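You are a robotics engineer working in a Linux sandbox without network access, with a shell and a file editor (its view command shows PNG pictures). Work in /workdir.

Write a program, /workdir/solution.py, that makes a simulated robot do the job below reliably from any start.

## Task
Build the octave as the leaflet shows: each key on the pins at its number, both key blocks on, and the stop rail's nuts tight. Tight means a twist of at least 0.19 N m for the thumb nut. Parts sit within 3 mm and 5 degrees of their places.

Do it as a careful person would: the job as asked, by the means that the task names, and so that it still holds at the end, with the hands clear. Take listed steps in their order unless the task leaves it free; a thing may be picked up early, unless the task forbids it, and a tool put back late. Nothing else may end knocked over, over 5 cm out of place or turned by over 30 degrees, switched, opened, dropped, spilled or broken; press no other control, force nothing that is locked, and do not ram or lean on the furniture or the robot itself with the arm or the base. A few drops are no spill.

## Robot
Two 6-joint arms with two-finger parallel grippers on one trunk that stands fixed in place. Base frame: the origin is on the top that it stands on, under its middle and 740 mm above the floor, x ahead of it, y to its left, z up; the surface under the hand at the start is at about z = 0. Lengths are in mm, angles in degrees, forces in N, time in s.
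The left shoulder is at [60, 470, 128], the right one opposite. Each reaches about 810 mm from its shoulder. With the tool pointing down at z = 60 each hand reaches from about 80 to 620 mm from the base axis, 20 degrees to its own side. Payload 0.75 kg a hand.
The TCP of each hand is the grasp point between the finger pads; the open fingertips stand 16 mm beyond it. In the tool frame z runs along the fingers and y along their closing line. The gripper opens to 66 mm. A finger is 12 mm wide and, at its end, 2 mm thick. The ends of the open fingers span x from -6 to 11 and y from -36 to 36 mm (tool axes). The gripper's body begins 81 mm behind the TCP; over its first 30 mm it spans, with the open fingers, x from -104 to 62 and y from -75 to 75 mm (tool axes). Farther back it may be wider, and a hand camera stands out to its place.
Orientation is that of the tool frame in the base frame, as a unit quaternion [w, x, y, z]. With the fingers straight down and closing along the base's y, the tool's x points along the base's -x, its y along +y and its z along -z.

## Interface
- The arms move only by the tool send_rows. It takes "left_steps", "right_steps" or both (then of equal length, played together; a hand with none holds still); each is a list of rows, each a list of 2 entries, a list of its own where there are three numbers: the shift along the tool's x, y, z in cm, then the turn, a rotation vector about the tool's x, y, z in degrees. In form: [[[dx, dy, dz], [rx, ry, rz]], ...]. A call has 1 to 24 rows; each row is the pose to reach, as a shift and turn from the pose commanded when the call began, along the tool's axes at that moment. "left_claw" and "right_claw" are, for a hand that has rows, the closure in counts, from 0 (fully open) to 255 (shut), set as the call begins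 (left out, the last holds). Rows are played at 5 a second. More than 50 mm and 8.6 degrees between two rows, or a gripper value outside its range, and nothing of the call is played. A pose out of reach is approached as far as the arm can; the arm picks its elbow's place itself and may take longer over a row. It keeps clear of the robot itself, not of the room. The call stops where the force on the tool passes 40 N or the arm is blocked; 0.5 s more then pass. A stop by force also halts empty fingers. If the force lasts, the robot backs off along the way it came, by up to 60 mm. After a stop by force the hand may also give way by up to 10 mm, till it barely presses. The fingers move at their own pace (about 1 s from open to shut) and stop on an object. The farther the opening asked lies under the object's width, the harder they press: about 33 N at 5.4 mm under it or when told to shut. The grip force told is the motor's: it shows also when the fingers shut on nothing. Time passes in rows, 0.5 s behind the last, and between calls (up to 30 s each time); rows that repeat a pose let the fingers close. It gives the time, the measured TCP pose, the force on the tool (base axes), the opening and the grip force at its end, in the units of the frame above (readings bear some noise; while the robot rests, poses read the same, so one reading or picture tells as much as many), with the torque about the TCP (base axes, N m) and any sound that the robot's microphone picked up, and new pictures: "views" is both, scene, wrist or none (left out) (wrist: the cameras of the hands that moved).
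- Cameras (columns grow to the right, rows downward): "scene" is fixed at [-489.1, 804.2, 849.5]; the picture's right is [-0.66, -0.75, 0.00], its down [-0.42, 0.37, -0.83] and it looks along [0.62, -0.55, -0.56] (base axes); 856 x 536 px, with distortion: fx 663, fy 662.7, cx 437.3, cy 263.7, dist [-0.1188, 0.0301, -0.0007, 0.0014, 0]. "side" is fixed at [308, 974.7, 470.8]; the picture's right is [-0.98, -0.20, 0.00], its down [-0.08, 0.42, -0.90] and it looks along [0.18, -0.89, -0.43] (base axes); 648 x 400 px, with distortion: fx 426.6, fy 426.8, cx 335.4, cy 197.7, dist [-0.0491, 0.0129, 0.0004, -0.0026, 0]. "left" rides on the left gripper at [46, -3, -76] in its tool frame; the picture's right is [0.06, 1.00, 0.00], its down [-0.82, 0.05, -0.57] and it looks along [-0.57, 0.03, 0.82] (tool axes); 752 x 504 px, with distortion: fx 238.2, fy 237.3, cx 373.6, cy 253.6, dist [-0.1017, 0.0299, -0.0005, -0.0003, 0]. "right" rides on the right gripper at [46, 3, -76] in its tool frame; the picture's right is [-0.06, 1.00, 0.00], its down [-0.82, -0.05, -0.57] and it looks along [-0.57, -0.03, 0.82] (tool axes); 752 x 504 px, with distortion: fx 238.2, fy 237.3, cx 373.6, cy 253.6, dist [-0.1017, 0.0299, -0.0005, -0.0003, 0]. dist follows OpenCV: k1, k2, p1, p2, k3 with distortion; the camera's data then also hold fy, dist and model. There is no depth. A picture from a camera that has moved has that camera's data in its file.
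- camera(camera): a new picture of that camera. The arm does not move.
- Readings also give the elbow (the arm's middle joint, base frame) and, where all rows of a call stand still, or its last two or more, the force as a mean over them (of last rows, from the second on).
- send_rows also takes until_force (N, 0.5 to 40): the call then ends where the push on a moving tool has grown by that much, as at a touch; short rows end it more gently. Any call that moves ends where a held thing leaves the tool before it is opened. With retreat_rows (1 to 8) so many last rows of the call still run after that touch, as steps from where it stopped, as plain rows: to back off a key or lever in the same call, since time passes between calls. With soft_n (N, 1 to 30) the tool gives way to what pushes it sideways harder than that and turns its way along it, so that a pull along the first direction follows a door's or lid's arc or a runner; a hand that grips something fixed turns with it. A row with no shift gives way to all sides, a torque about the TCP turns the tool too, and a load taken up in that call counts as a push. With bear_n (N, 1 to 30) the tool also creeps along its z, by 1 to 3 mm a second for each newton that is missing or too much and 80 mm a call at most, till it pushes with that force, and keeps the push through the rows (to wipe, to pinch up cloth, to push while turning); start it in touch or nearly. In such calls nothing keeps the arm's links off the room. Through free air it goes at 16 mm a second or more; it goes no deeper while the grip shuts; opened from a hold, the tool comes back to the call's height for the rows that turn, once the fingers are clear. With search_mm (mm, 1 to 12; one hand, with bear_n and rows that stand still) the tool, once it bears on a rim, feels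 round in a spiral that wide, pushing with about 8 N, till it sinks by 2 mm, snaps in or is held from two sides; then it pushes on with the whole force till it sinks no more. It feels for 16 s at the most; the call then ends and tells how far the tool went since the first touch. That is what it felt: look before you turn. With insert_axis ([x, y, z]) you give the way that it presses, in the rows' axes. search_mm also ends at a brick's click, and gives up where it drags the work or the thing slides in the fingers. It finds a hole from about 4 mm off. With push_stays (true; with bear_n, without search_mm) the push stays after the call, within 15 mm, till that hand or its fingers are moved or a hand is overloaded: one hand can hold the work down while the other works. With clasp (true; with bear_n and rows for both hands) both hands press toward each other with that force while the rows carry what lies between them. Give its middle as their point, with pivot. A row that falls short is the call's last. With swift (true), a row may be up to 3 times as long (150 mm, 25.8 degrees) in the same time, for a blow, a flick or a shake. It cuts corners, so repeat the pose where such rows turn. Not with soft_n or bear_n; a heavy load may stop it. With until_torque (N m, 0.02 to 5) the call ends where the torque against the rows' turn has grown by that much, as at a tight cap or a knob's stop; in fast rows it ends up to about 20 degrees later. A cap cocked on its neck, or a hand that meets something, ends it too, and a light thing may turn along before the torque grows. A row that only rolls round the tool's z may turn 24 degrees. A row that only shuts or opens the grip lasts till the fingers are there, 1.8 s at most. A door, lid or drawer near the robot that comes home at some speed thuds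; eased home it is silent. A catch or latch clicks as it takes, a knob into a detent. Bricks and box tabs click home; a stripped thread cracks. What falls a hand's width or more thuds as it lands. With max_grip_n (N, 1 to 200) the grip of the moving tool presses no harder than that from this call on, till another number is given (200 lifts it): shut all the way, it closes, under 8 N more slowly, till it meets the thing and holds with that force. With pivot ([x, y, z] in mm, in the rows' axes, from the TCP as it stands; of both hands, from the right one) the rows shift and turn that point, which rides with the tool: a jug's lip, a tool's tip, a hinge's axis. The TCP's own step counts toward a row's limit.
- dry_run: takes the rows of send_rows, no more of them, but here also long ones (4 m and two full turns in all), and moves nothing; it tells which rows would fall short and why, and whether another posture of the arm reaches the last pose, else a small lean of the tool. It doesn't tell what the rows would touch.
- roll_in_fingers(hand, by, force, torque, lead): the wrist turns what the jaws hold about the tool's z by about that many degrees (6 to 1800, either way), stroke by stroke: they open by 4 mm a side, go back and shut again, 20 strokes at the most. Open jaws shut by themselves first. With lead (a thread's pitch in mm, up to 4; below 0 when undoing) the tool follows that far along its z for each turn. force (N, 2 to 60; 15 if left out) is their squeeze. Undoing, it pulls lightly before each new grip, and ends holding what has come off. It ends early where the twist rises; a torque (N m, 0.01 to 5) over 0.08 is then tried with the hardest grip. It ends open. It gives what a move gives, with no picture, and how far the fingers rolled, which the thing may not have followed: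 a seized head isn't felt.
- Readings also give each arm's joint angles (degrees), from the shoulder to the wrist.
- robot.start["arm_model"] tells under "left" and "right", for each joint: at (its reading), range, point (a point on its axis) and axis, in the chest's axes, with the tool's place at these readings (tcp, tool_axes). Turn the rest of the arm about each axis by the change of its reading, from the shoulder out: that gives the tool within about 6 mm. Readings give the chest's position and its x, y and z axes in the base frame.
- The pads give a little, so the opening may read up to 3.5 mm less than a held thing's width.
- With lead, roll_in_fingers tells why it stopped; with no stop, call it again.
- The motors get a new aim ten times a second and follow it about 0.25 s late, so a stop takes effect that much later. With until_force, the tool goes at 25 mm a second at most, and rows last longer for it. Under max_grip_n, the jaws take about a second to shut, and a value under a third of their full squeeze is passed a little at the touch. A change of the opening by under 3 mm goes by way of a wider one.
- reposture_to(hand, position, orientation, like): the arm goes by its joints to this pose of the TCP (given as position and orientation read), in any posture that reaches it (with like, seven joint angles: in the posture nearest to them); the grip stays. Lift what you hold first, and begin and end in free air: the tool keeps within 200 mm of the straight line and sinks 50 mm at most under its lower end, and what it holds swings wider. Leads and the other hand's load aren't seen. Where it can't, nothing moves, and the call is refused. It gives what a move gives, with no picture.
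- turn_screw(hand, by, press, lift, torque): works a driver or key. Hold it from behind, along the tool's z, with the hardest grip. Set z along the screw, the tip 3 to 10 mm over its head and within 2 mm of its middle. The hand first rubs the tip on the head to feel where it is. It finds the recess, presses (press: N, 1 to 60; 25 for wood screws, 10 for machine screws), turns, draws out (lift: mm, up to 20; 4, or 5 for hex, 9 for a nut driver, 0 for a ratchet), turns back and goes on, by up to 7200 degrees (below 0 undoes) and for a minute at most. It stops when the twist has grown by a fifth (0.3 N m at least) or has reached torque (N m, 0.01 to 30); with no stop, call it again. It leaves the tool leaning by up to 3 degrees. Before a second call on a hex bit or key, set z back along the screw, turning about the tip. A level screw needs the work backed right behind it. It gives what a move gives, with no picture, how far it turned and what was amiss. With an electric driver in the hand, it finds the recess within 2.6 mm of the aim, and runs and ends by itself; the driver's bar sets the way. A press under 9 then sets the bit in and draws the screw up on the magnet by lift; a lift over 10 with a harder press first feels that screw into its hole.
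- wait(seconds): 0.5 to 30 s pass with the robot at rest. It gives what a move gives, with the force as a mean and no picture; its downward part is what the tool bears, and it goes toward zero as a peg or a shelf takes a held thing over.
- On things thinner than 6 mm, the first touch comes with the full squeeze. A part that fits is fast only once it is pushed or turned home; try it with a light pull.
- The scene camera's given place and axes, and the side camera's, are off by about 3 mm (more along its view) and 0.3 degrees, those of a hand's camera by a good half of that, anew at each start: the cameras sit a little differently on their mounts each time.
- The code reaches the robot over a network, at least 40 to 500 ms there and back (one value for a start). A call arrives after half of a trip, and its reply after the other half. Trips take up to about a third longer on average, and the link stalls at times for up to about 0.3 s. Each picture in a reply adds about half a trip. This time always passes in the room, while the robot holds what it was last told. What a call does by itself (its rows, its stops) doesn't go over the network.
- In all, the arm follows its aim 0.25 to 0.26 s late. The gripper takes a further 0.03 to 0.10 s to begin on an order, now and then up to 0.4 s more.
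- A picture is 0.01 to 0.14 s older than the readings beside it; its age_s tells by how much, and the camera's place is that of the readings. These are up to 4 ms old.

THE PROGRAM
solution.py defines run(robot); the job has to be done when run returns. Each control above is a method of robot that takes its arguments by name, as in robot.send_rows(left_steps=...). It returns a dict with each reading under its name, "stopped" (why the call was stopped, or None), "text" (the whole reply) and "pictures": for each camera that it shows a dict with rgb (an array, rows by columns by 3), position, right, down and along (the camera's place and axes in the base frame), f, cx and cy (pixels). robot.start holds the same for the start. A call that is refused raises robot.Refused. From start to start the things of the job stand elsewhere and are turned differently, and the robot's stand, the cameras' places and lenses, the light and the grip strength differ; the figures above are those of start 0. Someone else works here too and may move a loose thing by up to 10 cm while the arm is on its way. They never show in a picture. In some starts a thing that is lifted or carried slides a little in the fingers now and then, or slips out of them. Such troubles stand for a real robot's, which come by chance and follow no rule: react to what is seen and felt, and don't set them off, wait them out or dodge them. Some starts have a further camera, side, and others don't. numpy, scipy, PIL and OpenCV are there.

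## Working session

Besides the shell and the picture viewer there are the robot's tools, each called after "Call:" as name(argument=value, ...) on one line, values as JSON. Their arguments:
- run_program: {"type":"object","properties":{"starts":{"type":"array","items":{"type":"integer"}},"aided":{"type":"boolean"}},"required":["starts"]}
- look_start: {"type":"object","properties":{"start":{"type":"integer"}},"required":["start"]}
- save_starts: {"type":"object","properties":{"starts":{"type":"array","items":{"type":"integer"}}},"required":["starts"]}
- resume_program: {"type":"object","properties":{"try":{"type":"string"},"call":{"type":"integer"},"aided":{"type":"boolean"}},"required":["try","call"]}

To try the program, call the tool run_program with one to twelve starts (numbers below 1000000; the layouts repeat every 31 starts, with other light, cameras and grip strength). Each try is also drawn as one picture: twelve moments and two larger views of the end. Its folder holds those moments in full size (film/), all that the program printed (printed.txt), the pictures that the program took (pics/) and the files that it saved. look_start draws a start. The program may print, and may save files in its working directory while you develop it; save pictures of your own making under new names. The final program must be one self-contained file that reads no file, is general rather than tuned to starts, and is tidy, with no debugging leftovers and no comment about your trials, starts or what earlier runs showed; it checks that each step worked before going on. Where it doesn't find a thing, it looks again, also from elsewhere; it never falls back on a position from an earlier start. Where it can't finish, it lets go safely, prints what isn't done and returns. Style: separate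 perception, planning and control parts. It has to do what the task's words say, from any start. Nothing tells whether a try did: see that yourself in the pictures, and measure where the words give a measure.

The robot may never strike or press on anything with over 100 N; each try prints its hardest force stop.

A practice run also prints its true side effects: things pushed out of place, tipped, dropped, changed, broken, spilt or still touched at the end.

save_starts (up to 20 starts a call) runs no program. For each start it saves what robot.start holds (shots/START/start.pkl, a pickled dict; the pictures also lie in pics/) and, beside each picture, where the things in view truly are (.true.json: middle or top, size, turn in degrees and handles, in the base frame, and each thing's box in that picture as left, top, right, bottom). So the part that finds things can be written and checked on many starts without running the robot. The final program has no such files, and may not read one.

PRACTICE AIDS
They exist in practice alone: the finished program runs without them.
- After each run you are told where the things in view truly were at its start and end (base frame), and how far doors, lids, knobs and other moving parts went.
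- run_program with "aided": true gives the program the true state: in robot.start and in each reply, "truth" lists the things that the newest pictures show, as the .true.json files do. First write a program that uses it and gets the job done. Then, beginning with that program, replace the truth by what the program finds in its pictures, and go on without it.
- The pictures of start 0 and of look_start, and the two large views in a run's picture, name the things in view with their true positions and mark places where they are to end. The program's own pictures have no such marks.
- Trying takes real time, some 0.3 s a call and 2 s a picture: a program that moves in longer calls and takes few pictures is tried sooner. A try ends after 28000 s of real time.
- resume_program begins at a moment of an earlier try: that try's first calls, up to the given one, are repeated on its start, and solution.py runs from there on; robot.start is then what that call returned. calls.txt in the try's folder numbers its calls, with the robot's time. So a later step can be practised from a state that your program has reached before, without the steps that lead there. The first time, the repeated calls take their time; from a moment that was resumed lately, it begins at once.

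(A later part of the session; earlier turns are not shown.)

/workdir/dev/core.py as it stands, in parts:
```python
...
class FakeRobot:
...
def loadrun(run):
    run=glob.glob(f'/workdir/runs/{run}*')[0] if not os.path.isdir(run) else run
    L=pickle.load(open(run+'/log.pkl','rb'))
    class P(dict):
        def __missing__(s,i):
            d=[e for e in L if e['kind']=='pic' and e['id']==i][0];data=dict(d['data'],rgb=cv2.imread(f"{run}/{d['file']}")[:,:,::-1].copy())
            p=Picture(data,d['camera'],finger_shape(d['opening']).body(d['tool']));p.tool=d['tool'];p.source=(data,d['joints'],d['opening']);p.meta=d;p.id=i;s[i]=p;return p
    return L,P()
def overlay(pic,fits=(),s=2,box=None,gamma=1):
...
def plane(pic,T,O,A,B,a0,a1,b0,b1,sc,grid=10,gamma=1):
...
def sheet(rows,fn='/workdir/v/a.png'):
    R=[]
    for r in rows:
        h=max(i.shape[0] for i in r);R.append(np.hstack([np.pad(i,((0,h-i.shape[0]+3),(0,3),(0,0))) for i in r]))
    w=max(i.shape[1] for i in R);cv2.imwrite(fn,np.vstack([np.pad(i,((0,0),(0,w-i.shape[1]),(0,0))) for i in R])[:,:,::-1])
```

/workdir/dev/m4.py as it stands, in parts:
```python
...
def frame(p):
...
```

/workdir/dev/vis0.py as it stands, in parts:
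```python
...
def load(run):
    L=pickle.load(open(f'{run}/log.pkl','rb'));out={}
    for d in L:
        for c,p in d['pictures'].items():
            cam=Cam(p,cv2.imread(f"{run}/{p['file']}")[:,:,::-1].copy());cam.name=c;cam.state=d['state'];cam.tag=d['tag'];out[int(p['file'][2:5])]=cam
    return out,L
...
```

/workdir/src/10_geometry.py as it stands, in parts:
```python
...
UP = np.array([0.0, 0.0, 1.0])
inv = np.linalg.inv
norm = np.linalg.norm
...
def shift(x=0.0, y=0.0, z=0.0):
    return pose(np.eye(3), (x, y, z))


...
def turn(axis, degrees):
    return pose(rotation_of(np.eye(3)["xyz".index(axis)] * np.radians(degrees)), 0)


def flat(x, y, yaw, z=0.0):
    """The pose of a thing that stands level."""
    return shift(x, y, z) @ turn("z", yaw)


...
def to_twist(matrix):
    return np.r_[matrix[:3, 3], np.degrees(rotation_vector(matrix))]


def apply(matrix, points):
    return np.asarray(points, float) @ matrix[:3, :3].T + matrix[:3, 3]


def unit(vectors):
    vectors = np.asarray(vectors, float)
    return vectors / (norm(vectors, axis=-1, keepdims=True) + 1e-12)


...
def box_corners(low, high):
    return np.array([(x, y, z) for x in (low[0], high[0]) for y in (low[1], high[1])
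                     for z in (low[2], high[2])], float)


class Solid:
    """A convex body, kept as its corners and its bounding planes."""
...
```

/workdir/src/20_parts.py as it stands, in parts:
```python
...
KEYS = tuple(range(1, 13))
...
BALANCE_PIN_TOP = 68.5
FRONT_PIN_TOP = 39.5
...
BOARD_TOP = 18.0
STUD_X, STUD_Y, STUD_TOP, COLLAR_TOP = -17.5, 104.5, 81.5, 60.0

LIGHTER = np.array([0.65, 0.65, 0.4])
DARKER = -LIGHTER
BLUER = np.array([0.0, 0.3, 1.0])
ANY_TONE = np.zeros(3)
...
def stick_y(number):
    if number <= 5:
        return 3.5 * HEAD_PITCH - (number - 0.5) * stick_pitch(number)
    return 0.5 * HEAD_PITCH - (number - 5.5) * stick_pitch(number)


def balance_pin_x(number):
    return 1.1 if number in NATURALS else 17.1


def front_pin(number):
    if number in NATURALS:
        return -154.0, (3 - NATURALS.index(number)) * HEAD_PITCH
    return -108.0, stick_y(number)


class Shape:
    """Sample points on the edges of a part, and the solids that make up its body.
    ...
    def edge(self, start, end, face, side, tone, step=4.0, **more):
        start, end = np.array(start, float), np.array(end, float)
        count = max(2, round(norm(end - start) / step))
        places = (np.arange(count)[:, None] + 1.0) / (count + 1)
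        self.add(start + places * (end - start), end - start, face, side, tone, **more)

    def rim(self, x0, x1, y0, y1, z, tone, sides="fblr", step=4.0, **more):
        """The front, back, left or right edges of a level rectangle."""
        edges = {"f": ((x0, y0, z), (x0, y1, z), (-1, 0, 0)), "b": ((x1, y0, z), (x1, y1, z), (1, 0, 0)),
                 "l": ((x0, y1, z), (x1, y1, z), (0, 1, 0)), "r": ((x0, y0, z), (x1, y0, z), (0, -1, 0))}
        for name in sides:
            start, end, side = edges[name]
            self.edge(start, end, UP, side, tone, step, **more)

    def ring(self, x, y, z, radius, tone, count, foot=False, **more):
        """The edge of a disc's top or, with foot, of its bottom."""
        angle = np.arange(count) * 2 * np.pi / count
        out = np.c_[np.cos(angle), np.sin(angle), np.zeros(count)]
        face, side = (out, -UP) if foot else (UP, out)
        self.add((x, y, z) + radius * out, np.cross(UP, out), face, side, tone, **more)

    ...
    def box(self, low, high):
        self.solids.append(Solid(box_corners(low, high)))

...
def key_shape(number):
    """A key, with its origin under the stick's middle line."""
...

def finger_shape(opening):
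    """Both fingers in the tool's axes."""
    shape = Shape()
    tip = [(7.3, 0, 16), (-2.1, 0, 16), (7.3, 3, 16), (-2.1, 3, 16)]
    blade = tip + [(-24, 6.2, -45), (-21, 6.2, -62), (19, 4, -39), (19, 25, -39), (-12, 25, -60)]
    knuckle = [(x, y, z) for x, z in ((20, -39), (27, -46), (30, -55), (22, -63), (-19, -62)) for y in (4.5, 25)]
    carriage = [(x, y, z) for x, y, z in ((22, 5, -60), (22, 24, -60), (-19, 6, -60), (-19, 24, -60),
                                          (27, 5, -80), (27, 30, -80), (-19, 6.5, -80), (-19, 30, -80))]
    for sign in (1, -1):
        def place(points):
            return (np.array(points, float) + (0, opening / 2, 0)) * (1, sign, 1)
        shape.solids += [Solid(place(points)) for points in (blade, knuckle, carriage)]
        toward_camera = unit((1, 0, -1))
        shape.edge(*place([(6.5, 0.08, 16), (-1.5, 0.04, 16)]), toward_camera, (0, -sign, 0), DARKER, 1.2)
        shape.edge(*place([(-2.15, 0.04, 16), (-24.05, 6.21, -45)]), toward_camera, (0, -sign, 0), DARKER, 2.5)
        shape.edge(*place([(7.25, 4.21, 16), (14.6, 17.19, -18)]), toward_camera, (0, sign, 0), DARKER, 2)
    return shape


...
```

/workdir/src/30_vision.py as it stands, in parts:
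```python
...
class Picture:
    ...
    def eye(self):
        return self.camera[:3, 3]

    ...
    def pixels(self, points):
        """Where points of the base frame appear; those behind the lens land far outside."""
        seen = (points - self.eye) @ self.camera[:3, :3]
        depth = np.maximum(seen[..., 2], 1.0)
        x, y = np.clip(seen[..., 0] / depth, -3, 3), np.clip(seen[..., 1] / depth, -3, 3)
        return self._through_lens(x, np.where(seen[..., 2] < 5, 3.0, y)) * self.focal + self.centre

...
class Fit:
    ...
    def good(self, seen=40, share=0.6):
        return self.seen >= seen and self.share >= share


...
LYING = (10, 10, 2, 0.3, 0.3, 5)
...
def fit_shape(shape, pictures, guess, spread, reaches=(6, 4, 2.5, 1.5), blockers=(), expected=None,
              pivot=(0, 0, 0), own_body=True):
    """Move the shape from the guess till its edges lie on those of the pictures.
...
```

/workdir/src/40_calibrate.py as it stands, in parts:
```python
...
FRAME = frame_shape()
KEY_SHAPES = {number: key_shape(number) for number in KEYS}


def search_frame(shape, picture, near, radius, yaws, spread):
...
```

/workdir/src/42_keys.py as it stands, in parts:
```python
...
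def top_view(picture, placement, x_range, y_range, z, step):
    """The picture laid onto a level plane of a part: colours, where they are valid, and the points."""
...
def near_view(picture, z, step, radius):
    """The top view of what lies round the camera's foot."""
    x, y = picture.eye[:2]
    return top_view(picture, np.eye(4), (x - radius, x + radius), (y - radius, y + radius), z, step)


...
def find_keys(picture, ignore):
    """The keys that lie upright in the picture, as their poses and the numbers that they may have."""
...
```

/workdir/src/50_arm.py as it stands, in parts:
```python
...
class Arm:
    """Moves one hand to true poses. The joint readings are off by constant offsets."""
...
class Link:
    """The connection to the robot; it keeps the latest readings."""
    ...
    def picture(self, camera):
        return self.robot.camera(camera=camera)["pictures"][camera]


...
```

View /workdir/v/a.png

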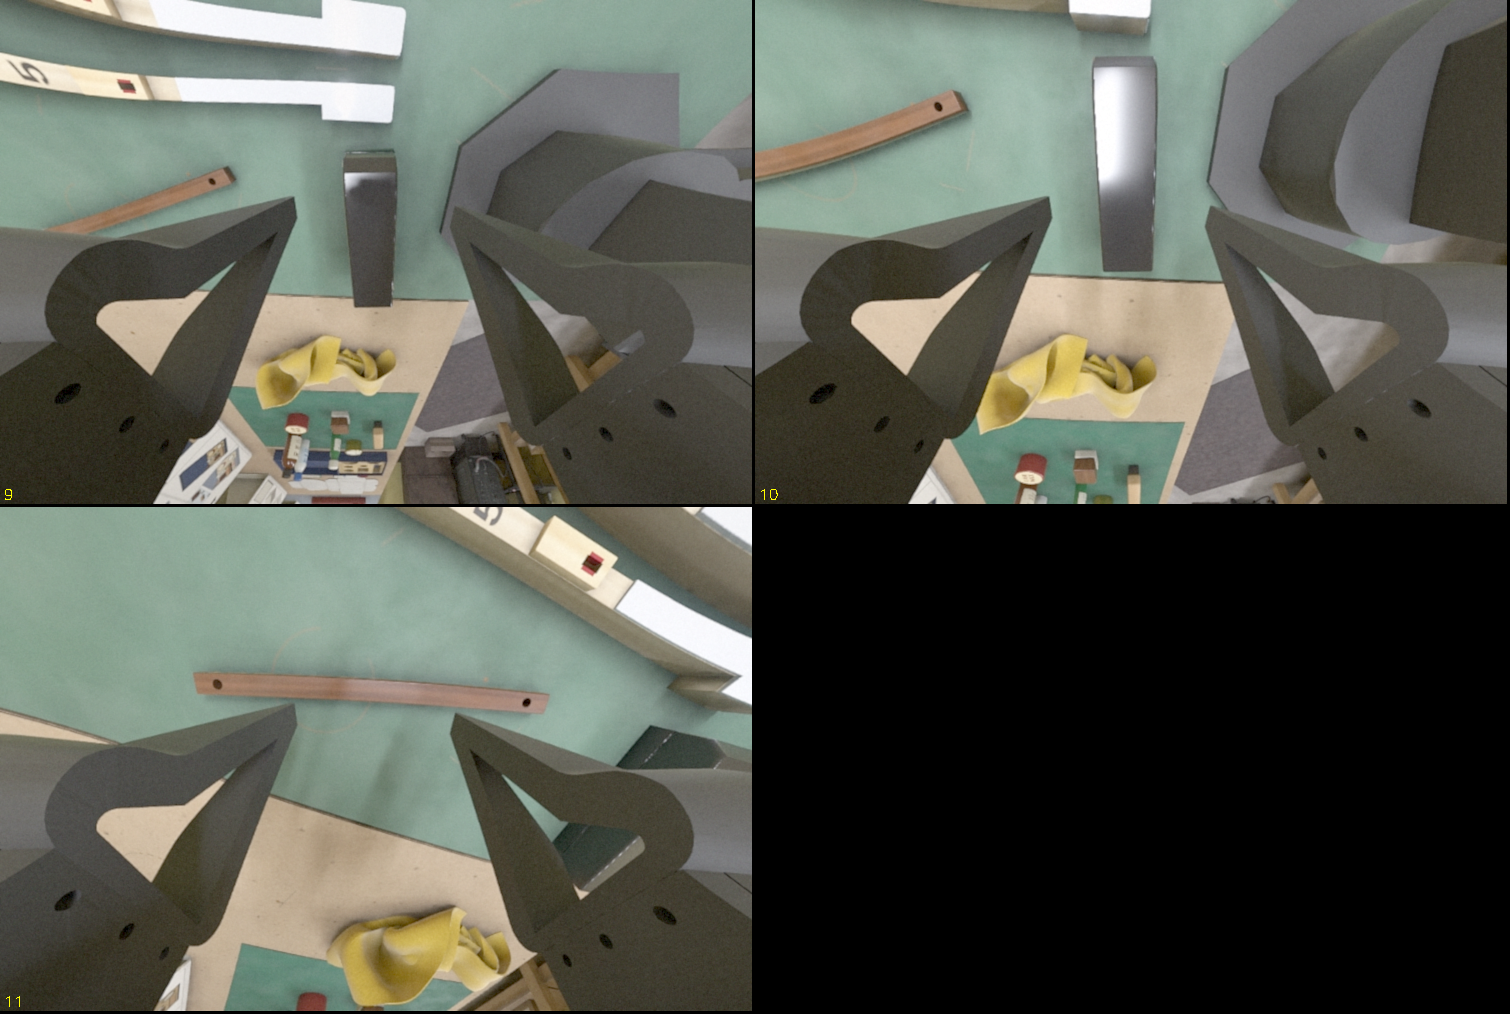

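```bash
cd /workdir; cat > dev/a7.py <<'EOF'
from core import *
L,P=loadrun('006_start2');L2,Q=loadrun('007_start2')
S=Shape();S.box((-30,-20,0),(72.5,20,48));S.rim(-30,72.5,-20,20,48,ANY_TONE,'lrb',3)
B=flat(232,508,94)
f=fit_shape(S,[Q[9],Q[10]],B,(10,10,1,.3,.3,5));print(to_twist(f.pose),f.share);B7=f.pose
f=fit_shape(S,[P[19],P[16]],flat(236,500,92),(10,10,1,.3,.3,5),(9,6,4,2.5,1.5));print(to_twist(f.pose),f.share);B6=f.pose
f=fit_shape(S,[P[22],P[25]],flat(298,-458,14),(10,10,1,.3,.3,5),(9,6,4,2.5,1.5));print(to_twist(f.pose),f.share);BR=f.pose
sheet([[plane(Q[i],B7,(0,0,48),(1,0,0),(0,1,0),-90,85,-30,30,4.3,10,.5) for i in (9,10)],
 [plane(P[16],B6,(0,-20,0),(1,0,0),(0,0,1),-90,85,-10,60,4.3,10,.5),plane(Q[11],B7,(0,-20,0),(1,0,0),(0,0,1),-90,85,-10,60,4.3,10,.5)],
 [plane(P[i],BR,(0,s*20,0),(1,0,0),(0,0,1),-90,85,-10,60,4.3,10,.5) for i,s in ((22,-1),(20,1))],
 [plane(P[i],B6,(0,s*20,0),(1,0,0),(0,0,1),-90,85,-10,60,4.3,10,.5) for i,s in ((15,-1),(4,-1))]])
EOF
python3 dev/a7.py
```

```text
[232.66 508.29  -2.2   -0.     0.03  94.2 ] 0.9012345678956715
[233.68 503.49   0.01  -0.14   0.09  92.85] 0.7703703703646639
[ 294.23 -454.8    -3.61   -0.11    0.12   12.76] 0.506249999996836
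```

View /workdir/v/a.png

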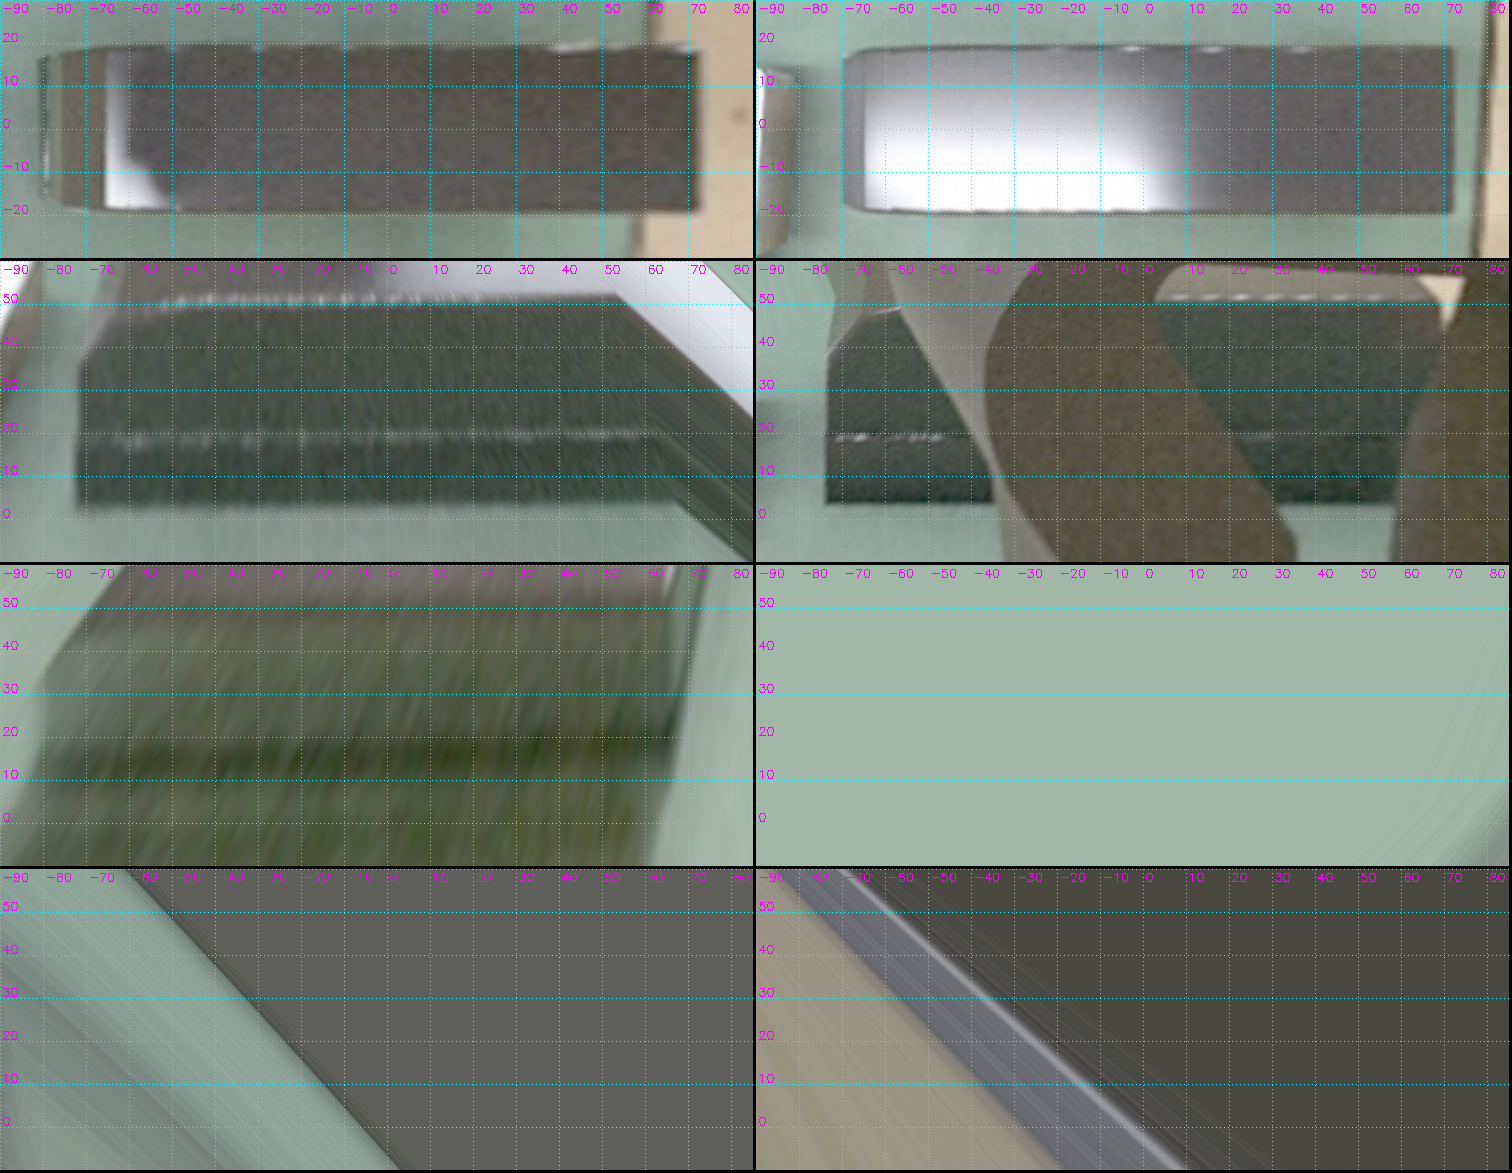

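```bash
cd /workdir; python3 - <<'EOF'
s=open('src/20_parts.py').read()
s=s.replace('''    def ring(self, x, y, z, radius''','''    def skyline(self, start, end, face, side, step=3.0):
        """An edge that counts where just one of its two faces is in view."""
        for near, far in ((face, side), (side, face)):
            self.edge(start, end, near, far, ANY_TONE, step, outline=True)

    def ring(self, x, y, z, radius''')
s=s.replace('''def finger_shape(opening):''','''def block_shape():
    """A key block; its rounded end is the front."""
    shape = Shape()
    half = 19.7
    profile = [(-72.5, 0), (-72.5, 34.5), (-65, 43), (-55, 46.6), (-42, 48), (72.5, 48), (72.5, 0)]
    shape.solids.append(Solid([(x, y, z) for x, z in profile for y in (-half, half)]))
    faces = [unit((z0 - z1, 0, x1 - x0)) for (x0, z0), (x1, z1) in zip(profile, profile[1:])]
    for (x0, z0), (x1, z1), face in zip(profile, profile[1:], faces):
        for sign in (1, -1):
            ends = (x0, sign * half, z0), (x1, sign * half, z1)
            if face[2] > 0.5:
                shape.edge(*ends, face, (0, sign, 0), ANY_TONE, 4.0 if face[2] == 1 else 2.0)
            else:
                shape.skyline(*ends, face, (0, sign, 0))
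    for (x, z), before, after in zip(profile[1:], faces, faces[1:]):
        shape.skyline((x, -half, z), (x, half, z), before, after, 2.0)
    for sign in (1, -1):
        shape.edge((-72.5, sign * half, 0), (72.5, sign * half, 0), (0, sign, 0), -UP, DARKER, 5, weight=0.5)
        shape.edge((sign * 72.5, -half, 0), (sign * 72.5, half, 0), (sign, 0, 0), -UP, DARKER, 3, weight=0.5)
    return shape


def rail_shape():
    shape = Shape()
    shape.box((-120, -7, 0), (120, 7, RAIL_HEIGHT))
    shape.rim(-120, 120, -6.9, 6.9, RAIL_HEIGHT, ANY_TONE, "lr")
    shape.rim(-120, 120, -6.9, 6.9, RAIL_HEIGHT, ANY_TONE, "fb", 1.5)
    for sign in (1, -1):
        shape.ring(sign * STUD_Y, 0, RAIL_HEIGHT, 3.05, DARKER, 12, weight=1.5)
    return shape


def nut_shape():
    shape = Shape()
    angles = np.arange(12) * np.pi / 6
    shape.solids.append(Solid([(13 * np.cos(a), 13 * np.sin(a), z) for a in angles for z in (0, NUT_HEIGHT)]))
    shape.ring(0, 0, NUT_HEIGHT, 12.8, ANY_TONE, 40)
    shape.ring(0, 0, NUT_HEIGHT, 3.05, DARKER, 20, weight=1.5)
    return shape


def pin_solids():
    """The pins, dowels and studs that stand on the frame."""
    pins = [(balance_pin_x(n), stick_y(n), 1.8, BALANCE_PIN_TOP) for n in KEYS]
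    pins += [(*front_pin(n), 1.6, FRONT_PIN_TOP) for n in KEYS]
    for y in (STUD_Y, -STUD_Y):
        pins += [(STUD_X, y, 2.5, STUD_TOP), (BLOCK_X - 42.5, y, 4, DOWEL_TOP), (BLOCK_X + 42.5, y, 4, DOWEL_TOP)]
    return [Solid(box_corners((x - r, y - r, BOARD_TOP), (x + r, y + r, top))) for x, y, r, top in pins]


def finger_shape(opening):''')
s=s.replace("-17.5, 104.5, 81.5, 60.0\n","-17.5, 104.5, 81.5, 60.0\nBLOCK_X, BLOCK_HEIGHT, DOWEL_TOP = -103.5, 48.0, 32.0\nRAIL_HEIGHT = 12.0\nNUT_HEIGHT = 12.0\n")
open('src/20_parts.py','w').write(s)
s=open('src/40_calibrate.py').read()
s=s.replace("KEY_SHAPES = {number: key_shape(number) for number in KEYS}\n","KEY_SHAPES = {number: key_shape(number) for number in KEYS}\nBLOCK, RAIL, NUT = block_shape(), rail_shape(), nut_shape()\n")
open('src/40_calibrate.py','w').write(s)
EOF
cat > src/44_others.py <<'EOF'
# ----------------------------------------------------------------------------
# Perception: the blocks, the rail, the nuts and the walls, all told from the green mat
# ----------------------------------------------------------------------------

TURNED = turn("z", 180)


def redness(colours):
    return np.log((colours[..., 0].clip(0) + 12) / (colours[..., 1].clip(0) + 12))


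def against_mat(colours, valid):
    """How much redder and how much darker than the mat each point of a top view is."""
    red, light = redness(colours), np.log(colours[..., 1].clip(0) + 12)
    mat = valid & (red < np.percentile(red[valid], 15) + 0.08)
    return red - np.median(red[mat]), np.median(light[mat]) - light


def block_colour(red, dark):
    return np.maximum(np.clip(dark / 0.7, 0, 1), np.clip(1.5 - np.abs(red - 0.28) / 0.12, 0, 1))


def rail_colour(red, dark):
    return np.clip(red / 0.7, 0, 1) * np.clip(1.0 + 0.5 * dark, 0.5, 1)


def brass_colour(red, dark):
    return np.clip(red / 0.3, 0, 1)


def bar_places(picture, z, length, width, colour, ignore, count):
    """Rough poses of level rectangles of that size and colour, the clearest first."""
    step = 2.0
    colours, valid, points = near_view(picture, z, step, 1.4 * picture.eye[2])
    if valid.sum() < 500:
        return []
    layers = np.dstack([colour(*against_mat(colours, valid)) * valid, valid]).astype(np.float32)
    size, long, wide = layers.shape[0], round(length / step), round(width / step)
    peaks = []
    for yaw in np.arange(0, 180, 600 / length) if length > width else [0]:
        spin = cv2.getRotationMatrix2D((size / 2, size / 2), -yaw, 1)
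        turned = cv2.warpAffine(layers, spin, (size, size))

        def mean(rows, columns, offset=(0, 0), unseen=0.3):
            total = np.roll(cv2.blur(turned, (columns, rows)), offset, (0, 1))
            return (total[..., 0] + 0.2 * unseen) / (total[..., 1] + 0.2)
        sides = [mean(long, 4, (0, k * (wide // 2 + 4))) for k in (1, -1)]
        ends = [mean(4, wide, (k * (long // 2 + 4), 0)) for k in (1, -1)]
        merit = mean(long - 2, wide - 2, unseen=0.0) - 0.3 * sum(sides) - 0.15 * sum(ends)
        tops = np.argwhere((merit > 0.15) & (merit >= cv2.dilate(merit, np.ones((9, 9)))))
        for (row, column), (c, r) in zip(tops, np.c_[tops[:, ::-1], np.ones(len(tops))] @ cv2.invertAffineTransform(spin).T):
            peaks.append((merit[row, column], *(points[0, 0, :2] + step * np.array([r, c])), yaw))
    chosen = []
    for _, x, y, yaw in sorted(peaks, reverse=True):
        if len(chosen) < count and all(norm(p[:2, 3] - (x, y)) > 25 for p in chosen) and not ignore((x, y, z - 3)):
            chosen.append(flat(x, y, yaw))
    return chosen


def either_way(shape, pictures, guess, blockers=()):
    """The fits of the shape as guessed and turned end for end, the better one first."""
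    fits = [max((fit_shape(shape, pictures, guess @ way @ shift(x), LYING, (8, 5, 3, 2, 1.5), blockers)
                 for x in (-7, 0, 7)), key=lambda fit: fit.share) for way in (np.eye(4), TURNED)]
    return sorted(fits, key=lambda fit: -fit.share)


def find_blocks(picture, ignore):
    fits = [either_way(BLOCK, [picture], place)[0]
            for place in bar_places(picture, BLOCK_HEIGHT, 140, 40, block_colour, ignore, 3)]
    return [fit for fit in fits if fit.good(70, 0.62)]


def find_rails(picture, ignore):
    fits = [either_way(RAIL, [picture], place)[0]
            for place in bar_places(picture, RAIL_HEIGHT, 240, 14, rail_colour, ignore, 2)]
    return [fit for fit in fits if fit.good(110, 0.85)]


def find_nuts(picture, ignore):
    fits = [fit_shape(NUT, [picture], place, LYING, (4, 2.5, 1.5))
            for place in bar_places(picture, NUT_HEIGHT, 22, 22, brass_colour, ignore, 5)]
    return [fit for fit in fits if fit.good(55, 0.85)]


def mat_edge(picture, start, direction):
    """How far the mat reaches from a point in a direction, or None if its edge is not in view."""
    heading = np.degrees(np.arctan2(direction[1], direction[0]))
    colours, valid, _ = top_view(picture, flat(*start, heading), (0, 260), (-120, 120), 0.0, 2.0)
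    if valid[:30].sum() < 300:
        return None
    red = redness(colours)
    green = red < np.median(red[:30][valid[:30]]) + 0.17
    seen = valid.sum(1)
    beyond = (seen >= 15) & ((green & valid).sum(1) < 0.15 * seen)
    lasting = np.flatnonzero(np.convolve(beyond, np.ones(10), "valid") == 10)
    return 2.0 * lasting[0] if len(lasting) else None
EOF
cat > dev/a8.py <<'EOF'
from core import *
import time
for run in ('006_start2','006_start12'):
  L,P=loadrun(run);fr=[e for e in L if e['kind']=='calib'][0]['frame']
  keys=[f.pose for i in (14,15,20,21) for f,k in find_keys(P[i],lambda p:False)]
  ko=lambda p:(np.abs(apply(inv(fr),p)[:2])<(184,136)).all() or any((np.abs(apply(inv(k),p)[:2])<(176,15)).all() for k in keys)
  for i in range(14,26):
    p=P[i];t0=time.time()
    print(run,i,*[(n,[(*to_twist(f.pose)[[0,1,2,5]].round().astype(int).tolist(),f.seen,round(float(f.share),2)) for f in fn(p,ko)]) for n,fn in(('B',find_blocks),('R',find_rails),('N',find_nuts))],mat_edge(p,(450,-480),(0,-1)),mat_edge(p,(640,450*np.sign(p.eye[1])),(1,0)),round(time.time()-t0,1))
EOF
python3 dev/a8.py
```

```text
006_start2 14 ('B', [(575, -73, 2, 88, 174, 0.65)]) ('R', []) ('N', []) 130.0 None 1.5
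006_start2 15 ('B', []) ('R', []) ('N', []) 152.0 158.0 1.2
006_start2 16 ('B', []) ('R', [(475, 491, 0, 18, 162, 0.92)]) ('N', []) None 160.0 1.4
006_start2 17 ('B', []) ('R', []) ('N', []) None 160.0 1.5
006_start2 18 ('B', []) ('R', [(476, 491, 0, 18, 162, 1.0)]) ('N', []) None 162.0 1.6
006_start2 19 ('B', [(233, 512, -5, -87, 190, 0.94)]) ('R', [(476, 492, 1, 18, 162, 1.0)]) ('N', []) None 166.0 1.9
006_start2 20 ('B', []) ('R', []) ('N', []) None None 1.7
006_start2 21 ('B', []) ('R', []) ('N', [(648, -335, -2, 2, 60, 1.0)]) None 142.0 1.6
006_start2 22 ('B', [(291, -453, -8, -167, 240, 0.73)]) ('R', []) ('N', [(591, -499, -1, 0, 60, 1.0)]) None 138.0 1.5
006_start2 23 ('B', []) ('R', []) ('N', [(591, -499, -1, 0, 60, 1.0)]) 122.0 140.0 1.7
006_start2 24 ('B', []) ('R', []) ('N', [(590, -499, -1, 1, 60, 1.0)]) 122.0 136.0 1.8
006_start2 25 ('B', [(287, -457, -3, 14, 190, 0.78)]) ('R', []) ('N', [(646, -336, 0, 0, 60, 1.0), (589, -500, -1, 0, 60, 1.0)]) 124.0 136.0 1.7
006_start12 14 ('B', []) ('R', []) ('N', []) 112.0 None 1.9
006_start12 15 ('B', [(421, 383, 5, -180, 190, 0.63)]) ('R', []) ('N', []) 112.0 104.0 1.7
006_start12 16 ('B', [(351, 546, -11, -160, 218, 0.88)]) ('R', [(463, 453, 0, 1, 162, 0.97)]) ('N', []) 132.0 102.0 1.5
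006_start12 17 ('B', []) ('R', []) ('N', []) None 104.0 1.4
006_start12 18 ('B', [(352, 546, -4, 19, 214, 0.85)]) ('R', [(464, 453, -1, 1, 162, 0.99)]) ('N', []) None 104.0 1.4
006_start12 19 ('B', [(353, 545, -2, 19, 195, 0.97)]) ('R', [(464, 453, 0, 1, 162, 0.95)]) ('N', []) None 106.0 2.1
006_start12 20 ('B', [(401, 148, 3, 2, 247, 0.78)]) ('R', []) ('N', []) None None 1.4
006_start12 21 ('B', []) ('R', []) ('N', []) None 110.0 1.4
006_start12 22 ('B', []) ('R', []) ('N', [(517, -438, 0, 0, 60, 1.0), (345, -460, 1, 0, 60, 1.0)]) None 110.0 1.8
006_start12 23 ('B', []) ('R', []) ('N', [(516, -439, 0, 0, 60, 1.0)]) 114.0 110.0 1.6
006_start12 24 ('B', []) ('R', []) ('N', [(518, -439, -1, 0, 60, 1.0), (346, -460, 1, 0, 60, 1.0)]) 116.0 110.0 1.6
006_start12 25 ('B', []) ('R', []) ('N', [(346, -461, 0, 0, 60, 1.0), (519, -439, -1, 0, 60, 1.0)]) 116.0 110.0 1.6
```

```bash
cd /workdir; cat > dev/a9.py <<'EOF'
from core import *
L,P=loadrun('006_start2');L2,Q=loadrun('007_start2');L3,R=loadrun('006_start12')
sp=(10,10,.3,.1,.1,5);ims=[]
for pics,B in (([Q[9],Q[10],Q[11]],flat(232,508,94)),([R[16],R[18],R[19]],flat(352,545,19+180)),([P[22],P[25]],flat(292,-458,14))):
  for way in (np.eye(4),TURNED):
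    f=max((fit_shape(BLOCK,pics,B@way@shift(x),sp) for x in(-5,0,5)),key=lambda f:f.share);print(to_twist(f.pose),f.seen,f.share)
    if way is not TURNED or pics[0] is R[16] and 0:
      for p in pics:
        c=p.pixels(apply(f.pose,(0,0,30))).astype(int);c=np.clip(c,(95,125),(650,300));ims.append(overlay(p,[f],2.6,(c[0]-95,c[1]-125,c[0]+95,c[1]+100),.6))
sheet([ims[:3],ims[3:6],ims[6:]])
EOF
python3 dev/a9.py
```

```text
[232.77 507.16  -0.5   -0.03   0.01  94.19] 438 0.8144690781777959
[232.16 514.93  -0.38  -0.01  -0.   -85.84] 419 0.7563946406802524
[ 351.29  544.12   -0.08    0.01    0.06 -160.75] 584 0.7611262488632858
[351.2  543.98  -0.32   0.04  -0.01  18.91] 608 0.8655680832595567
[ 286.57 -457.44   -0.23   -0.01   -0.02   13.82] 391 0.6581081081063295
[ 292.1  -456.12    0.15    0.02   -0.01 -166.08] 425 0.5643564356421674
```

View /workdir/v/a.png

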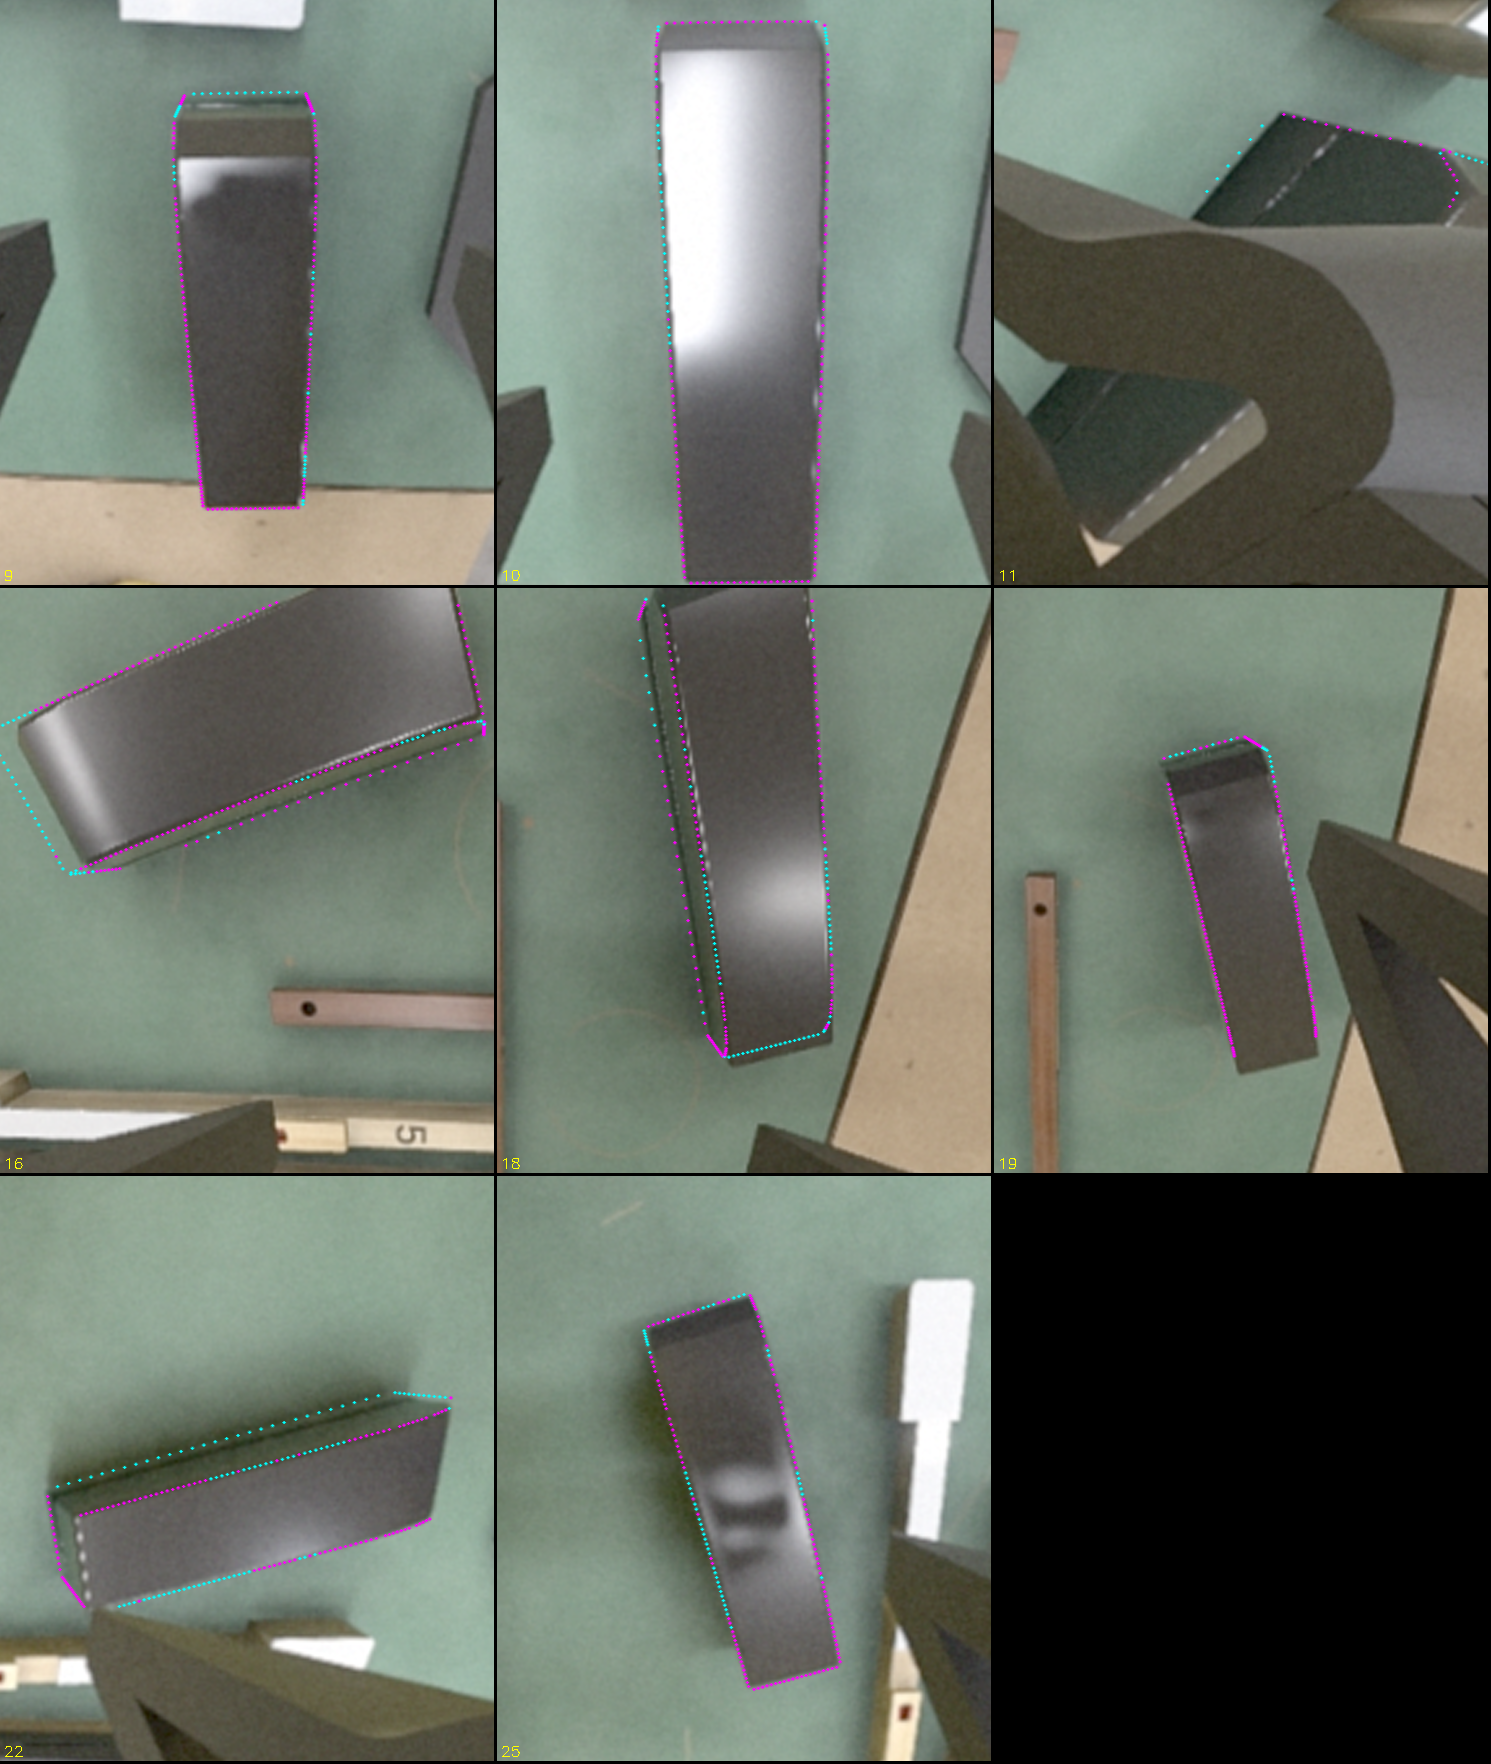

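```bash
cd /workdir; cat > dev/a10.py <<'EOF'
from core import *
R=FakeRobot(0);l=Link(R)
for s in('left','right'):
    a=Arm(l,s);k=a.kinematics;print(k.limits.T,k.home,k.axes.round(2).tolist(),k.points.round().tolist(),k.wrist)
L,P=loadrun('007_start2')
print([e for e in L if e['kind']=='call'][30]['reply']['text'][:1500])
L,Q=loadrun('006_start12');I=np.eye(4)
d=pickle.load(open('shots/12/start.pkl','rb'))['pictures']
sheet([[cv2.resize(d['scene']['rgb'][100:420,500:856],None,fx=2,fy=2),cv2.resize(d['scene']['rgb'][0:320,300:656],None,fx=2,fy=2)],[plane(P[10],I,(0,0,18),(0,-1,0),(1,0,0),-620,-320,-40,260,2,20,.5),plane(Q[5],I,(0,0,0),(0,-1,0),(1,0,0),-150,150,-60,240,2,20,.5)]])
EOF
python3 dev/a10.py
```

```text
[[-175. -104.    2. -175. -105. -175.]
 [ 175.   70.  178.  175.  126.  175.]] [ 63.16  35.54  39.34   0.05 106.05  63.14] [[0.0, 0.0, -1.0], [0.89, 0.45, 0.0], [0.89, 0.45, 0.0], [-0.44, 0.86, -0.26], [0.89, 0.45, -0.0], [0.01, -0.01, 1.0]] [[60.0, 470.0, 80.0], [60.0, 470.0, 128.0], [161.0, 272.0, 337.0], [248.0, 99.0, 390.0], [292.0, 13.0, 416.0], [291.0, 14.0, 311.0]] [  -0.12   -0.08 -199.73]
[[-175. -104.    2. -175. -105. -175.]
 [ 175.   70.  178.  175.  126.  175.]] [-0.09 -3.97 98.03  0.06 86.59 -0.18] [[0.0, 0.0, 1.0], [0.0, 1.0, 0.0], [0.0, 1.0, 0.0], [1.0, -0.0, -0.07], [0.0, 1.0, 0.0], [-0.01, 0.0, -1.0]] [[60.0, -470.0, 80.0], [60.0, -470.0, 128.0], [99.0, -470.0, 431.0], [298.0, -470.0, 417.0], [398.0, -470.0, 410.0], [397.0, -470.0, 305.0]] [  -0.1    -0.08 -199.71]
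t: 126.0
left_position: [374.8, 74.2, 78.4]
left_orientation: [-0.007, 0.994, 0.021, 0.107]
left_ft_force: [-0.5, 2.2, -3.2]
left_wrist_torque: [-0.06, -0.15, -0.07]
left_grip_width: 12.2
left_gripper_force: 32.3
left_joint angles: [55.7, 28.9, 0.0, 78.3, -11.7, 67.1, -117.8]
left_elbow: [170.9, 307.0, 361.9]
right_position: [405.3, -399.0, 281.3]
right_orientation: [-0.005, -0.001, 1.0, -0.002]
right_ft_force: [0.1, -0.6, -0.7]
right_wrist_torque: [0.04, 0.02, -0.02]
right_grip_width: 66.0
right_gripper_force: 0.1
right_joint angles: [11.6, 0.0, 0.0, 79.8, 0.0, 100.8, 11.5]
right_elbow: [118.1, -458.0, 427.9]
left joints allow a turn about the tool's z of: [50.0, -290.0]
chest position: [-0.0, 0.1, 128.1]
chest axes: [[1.0, 0.0, 0.0], [0.0, 1.0, 0.0], [0.0, 0.0, 1.0]]
```

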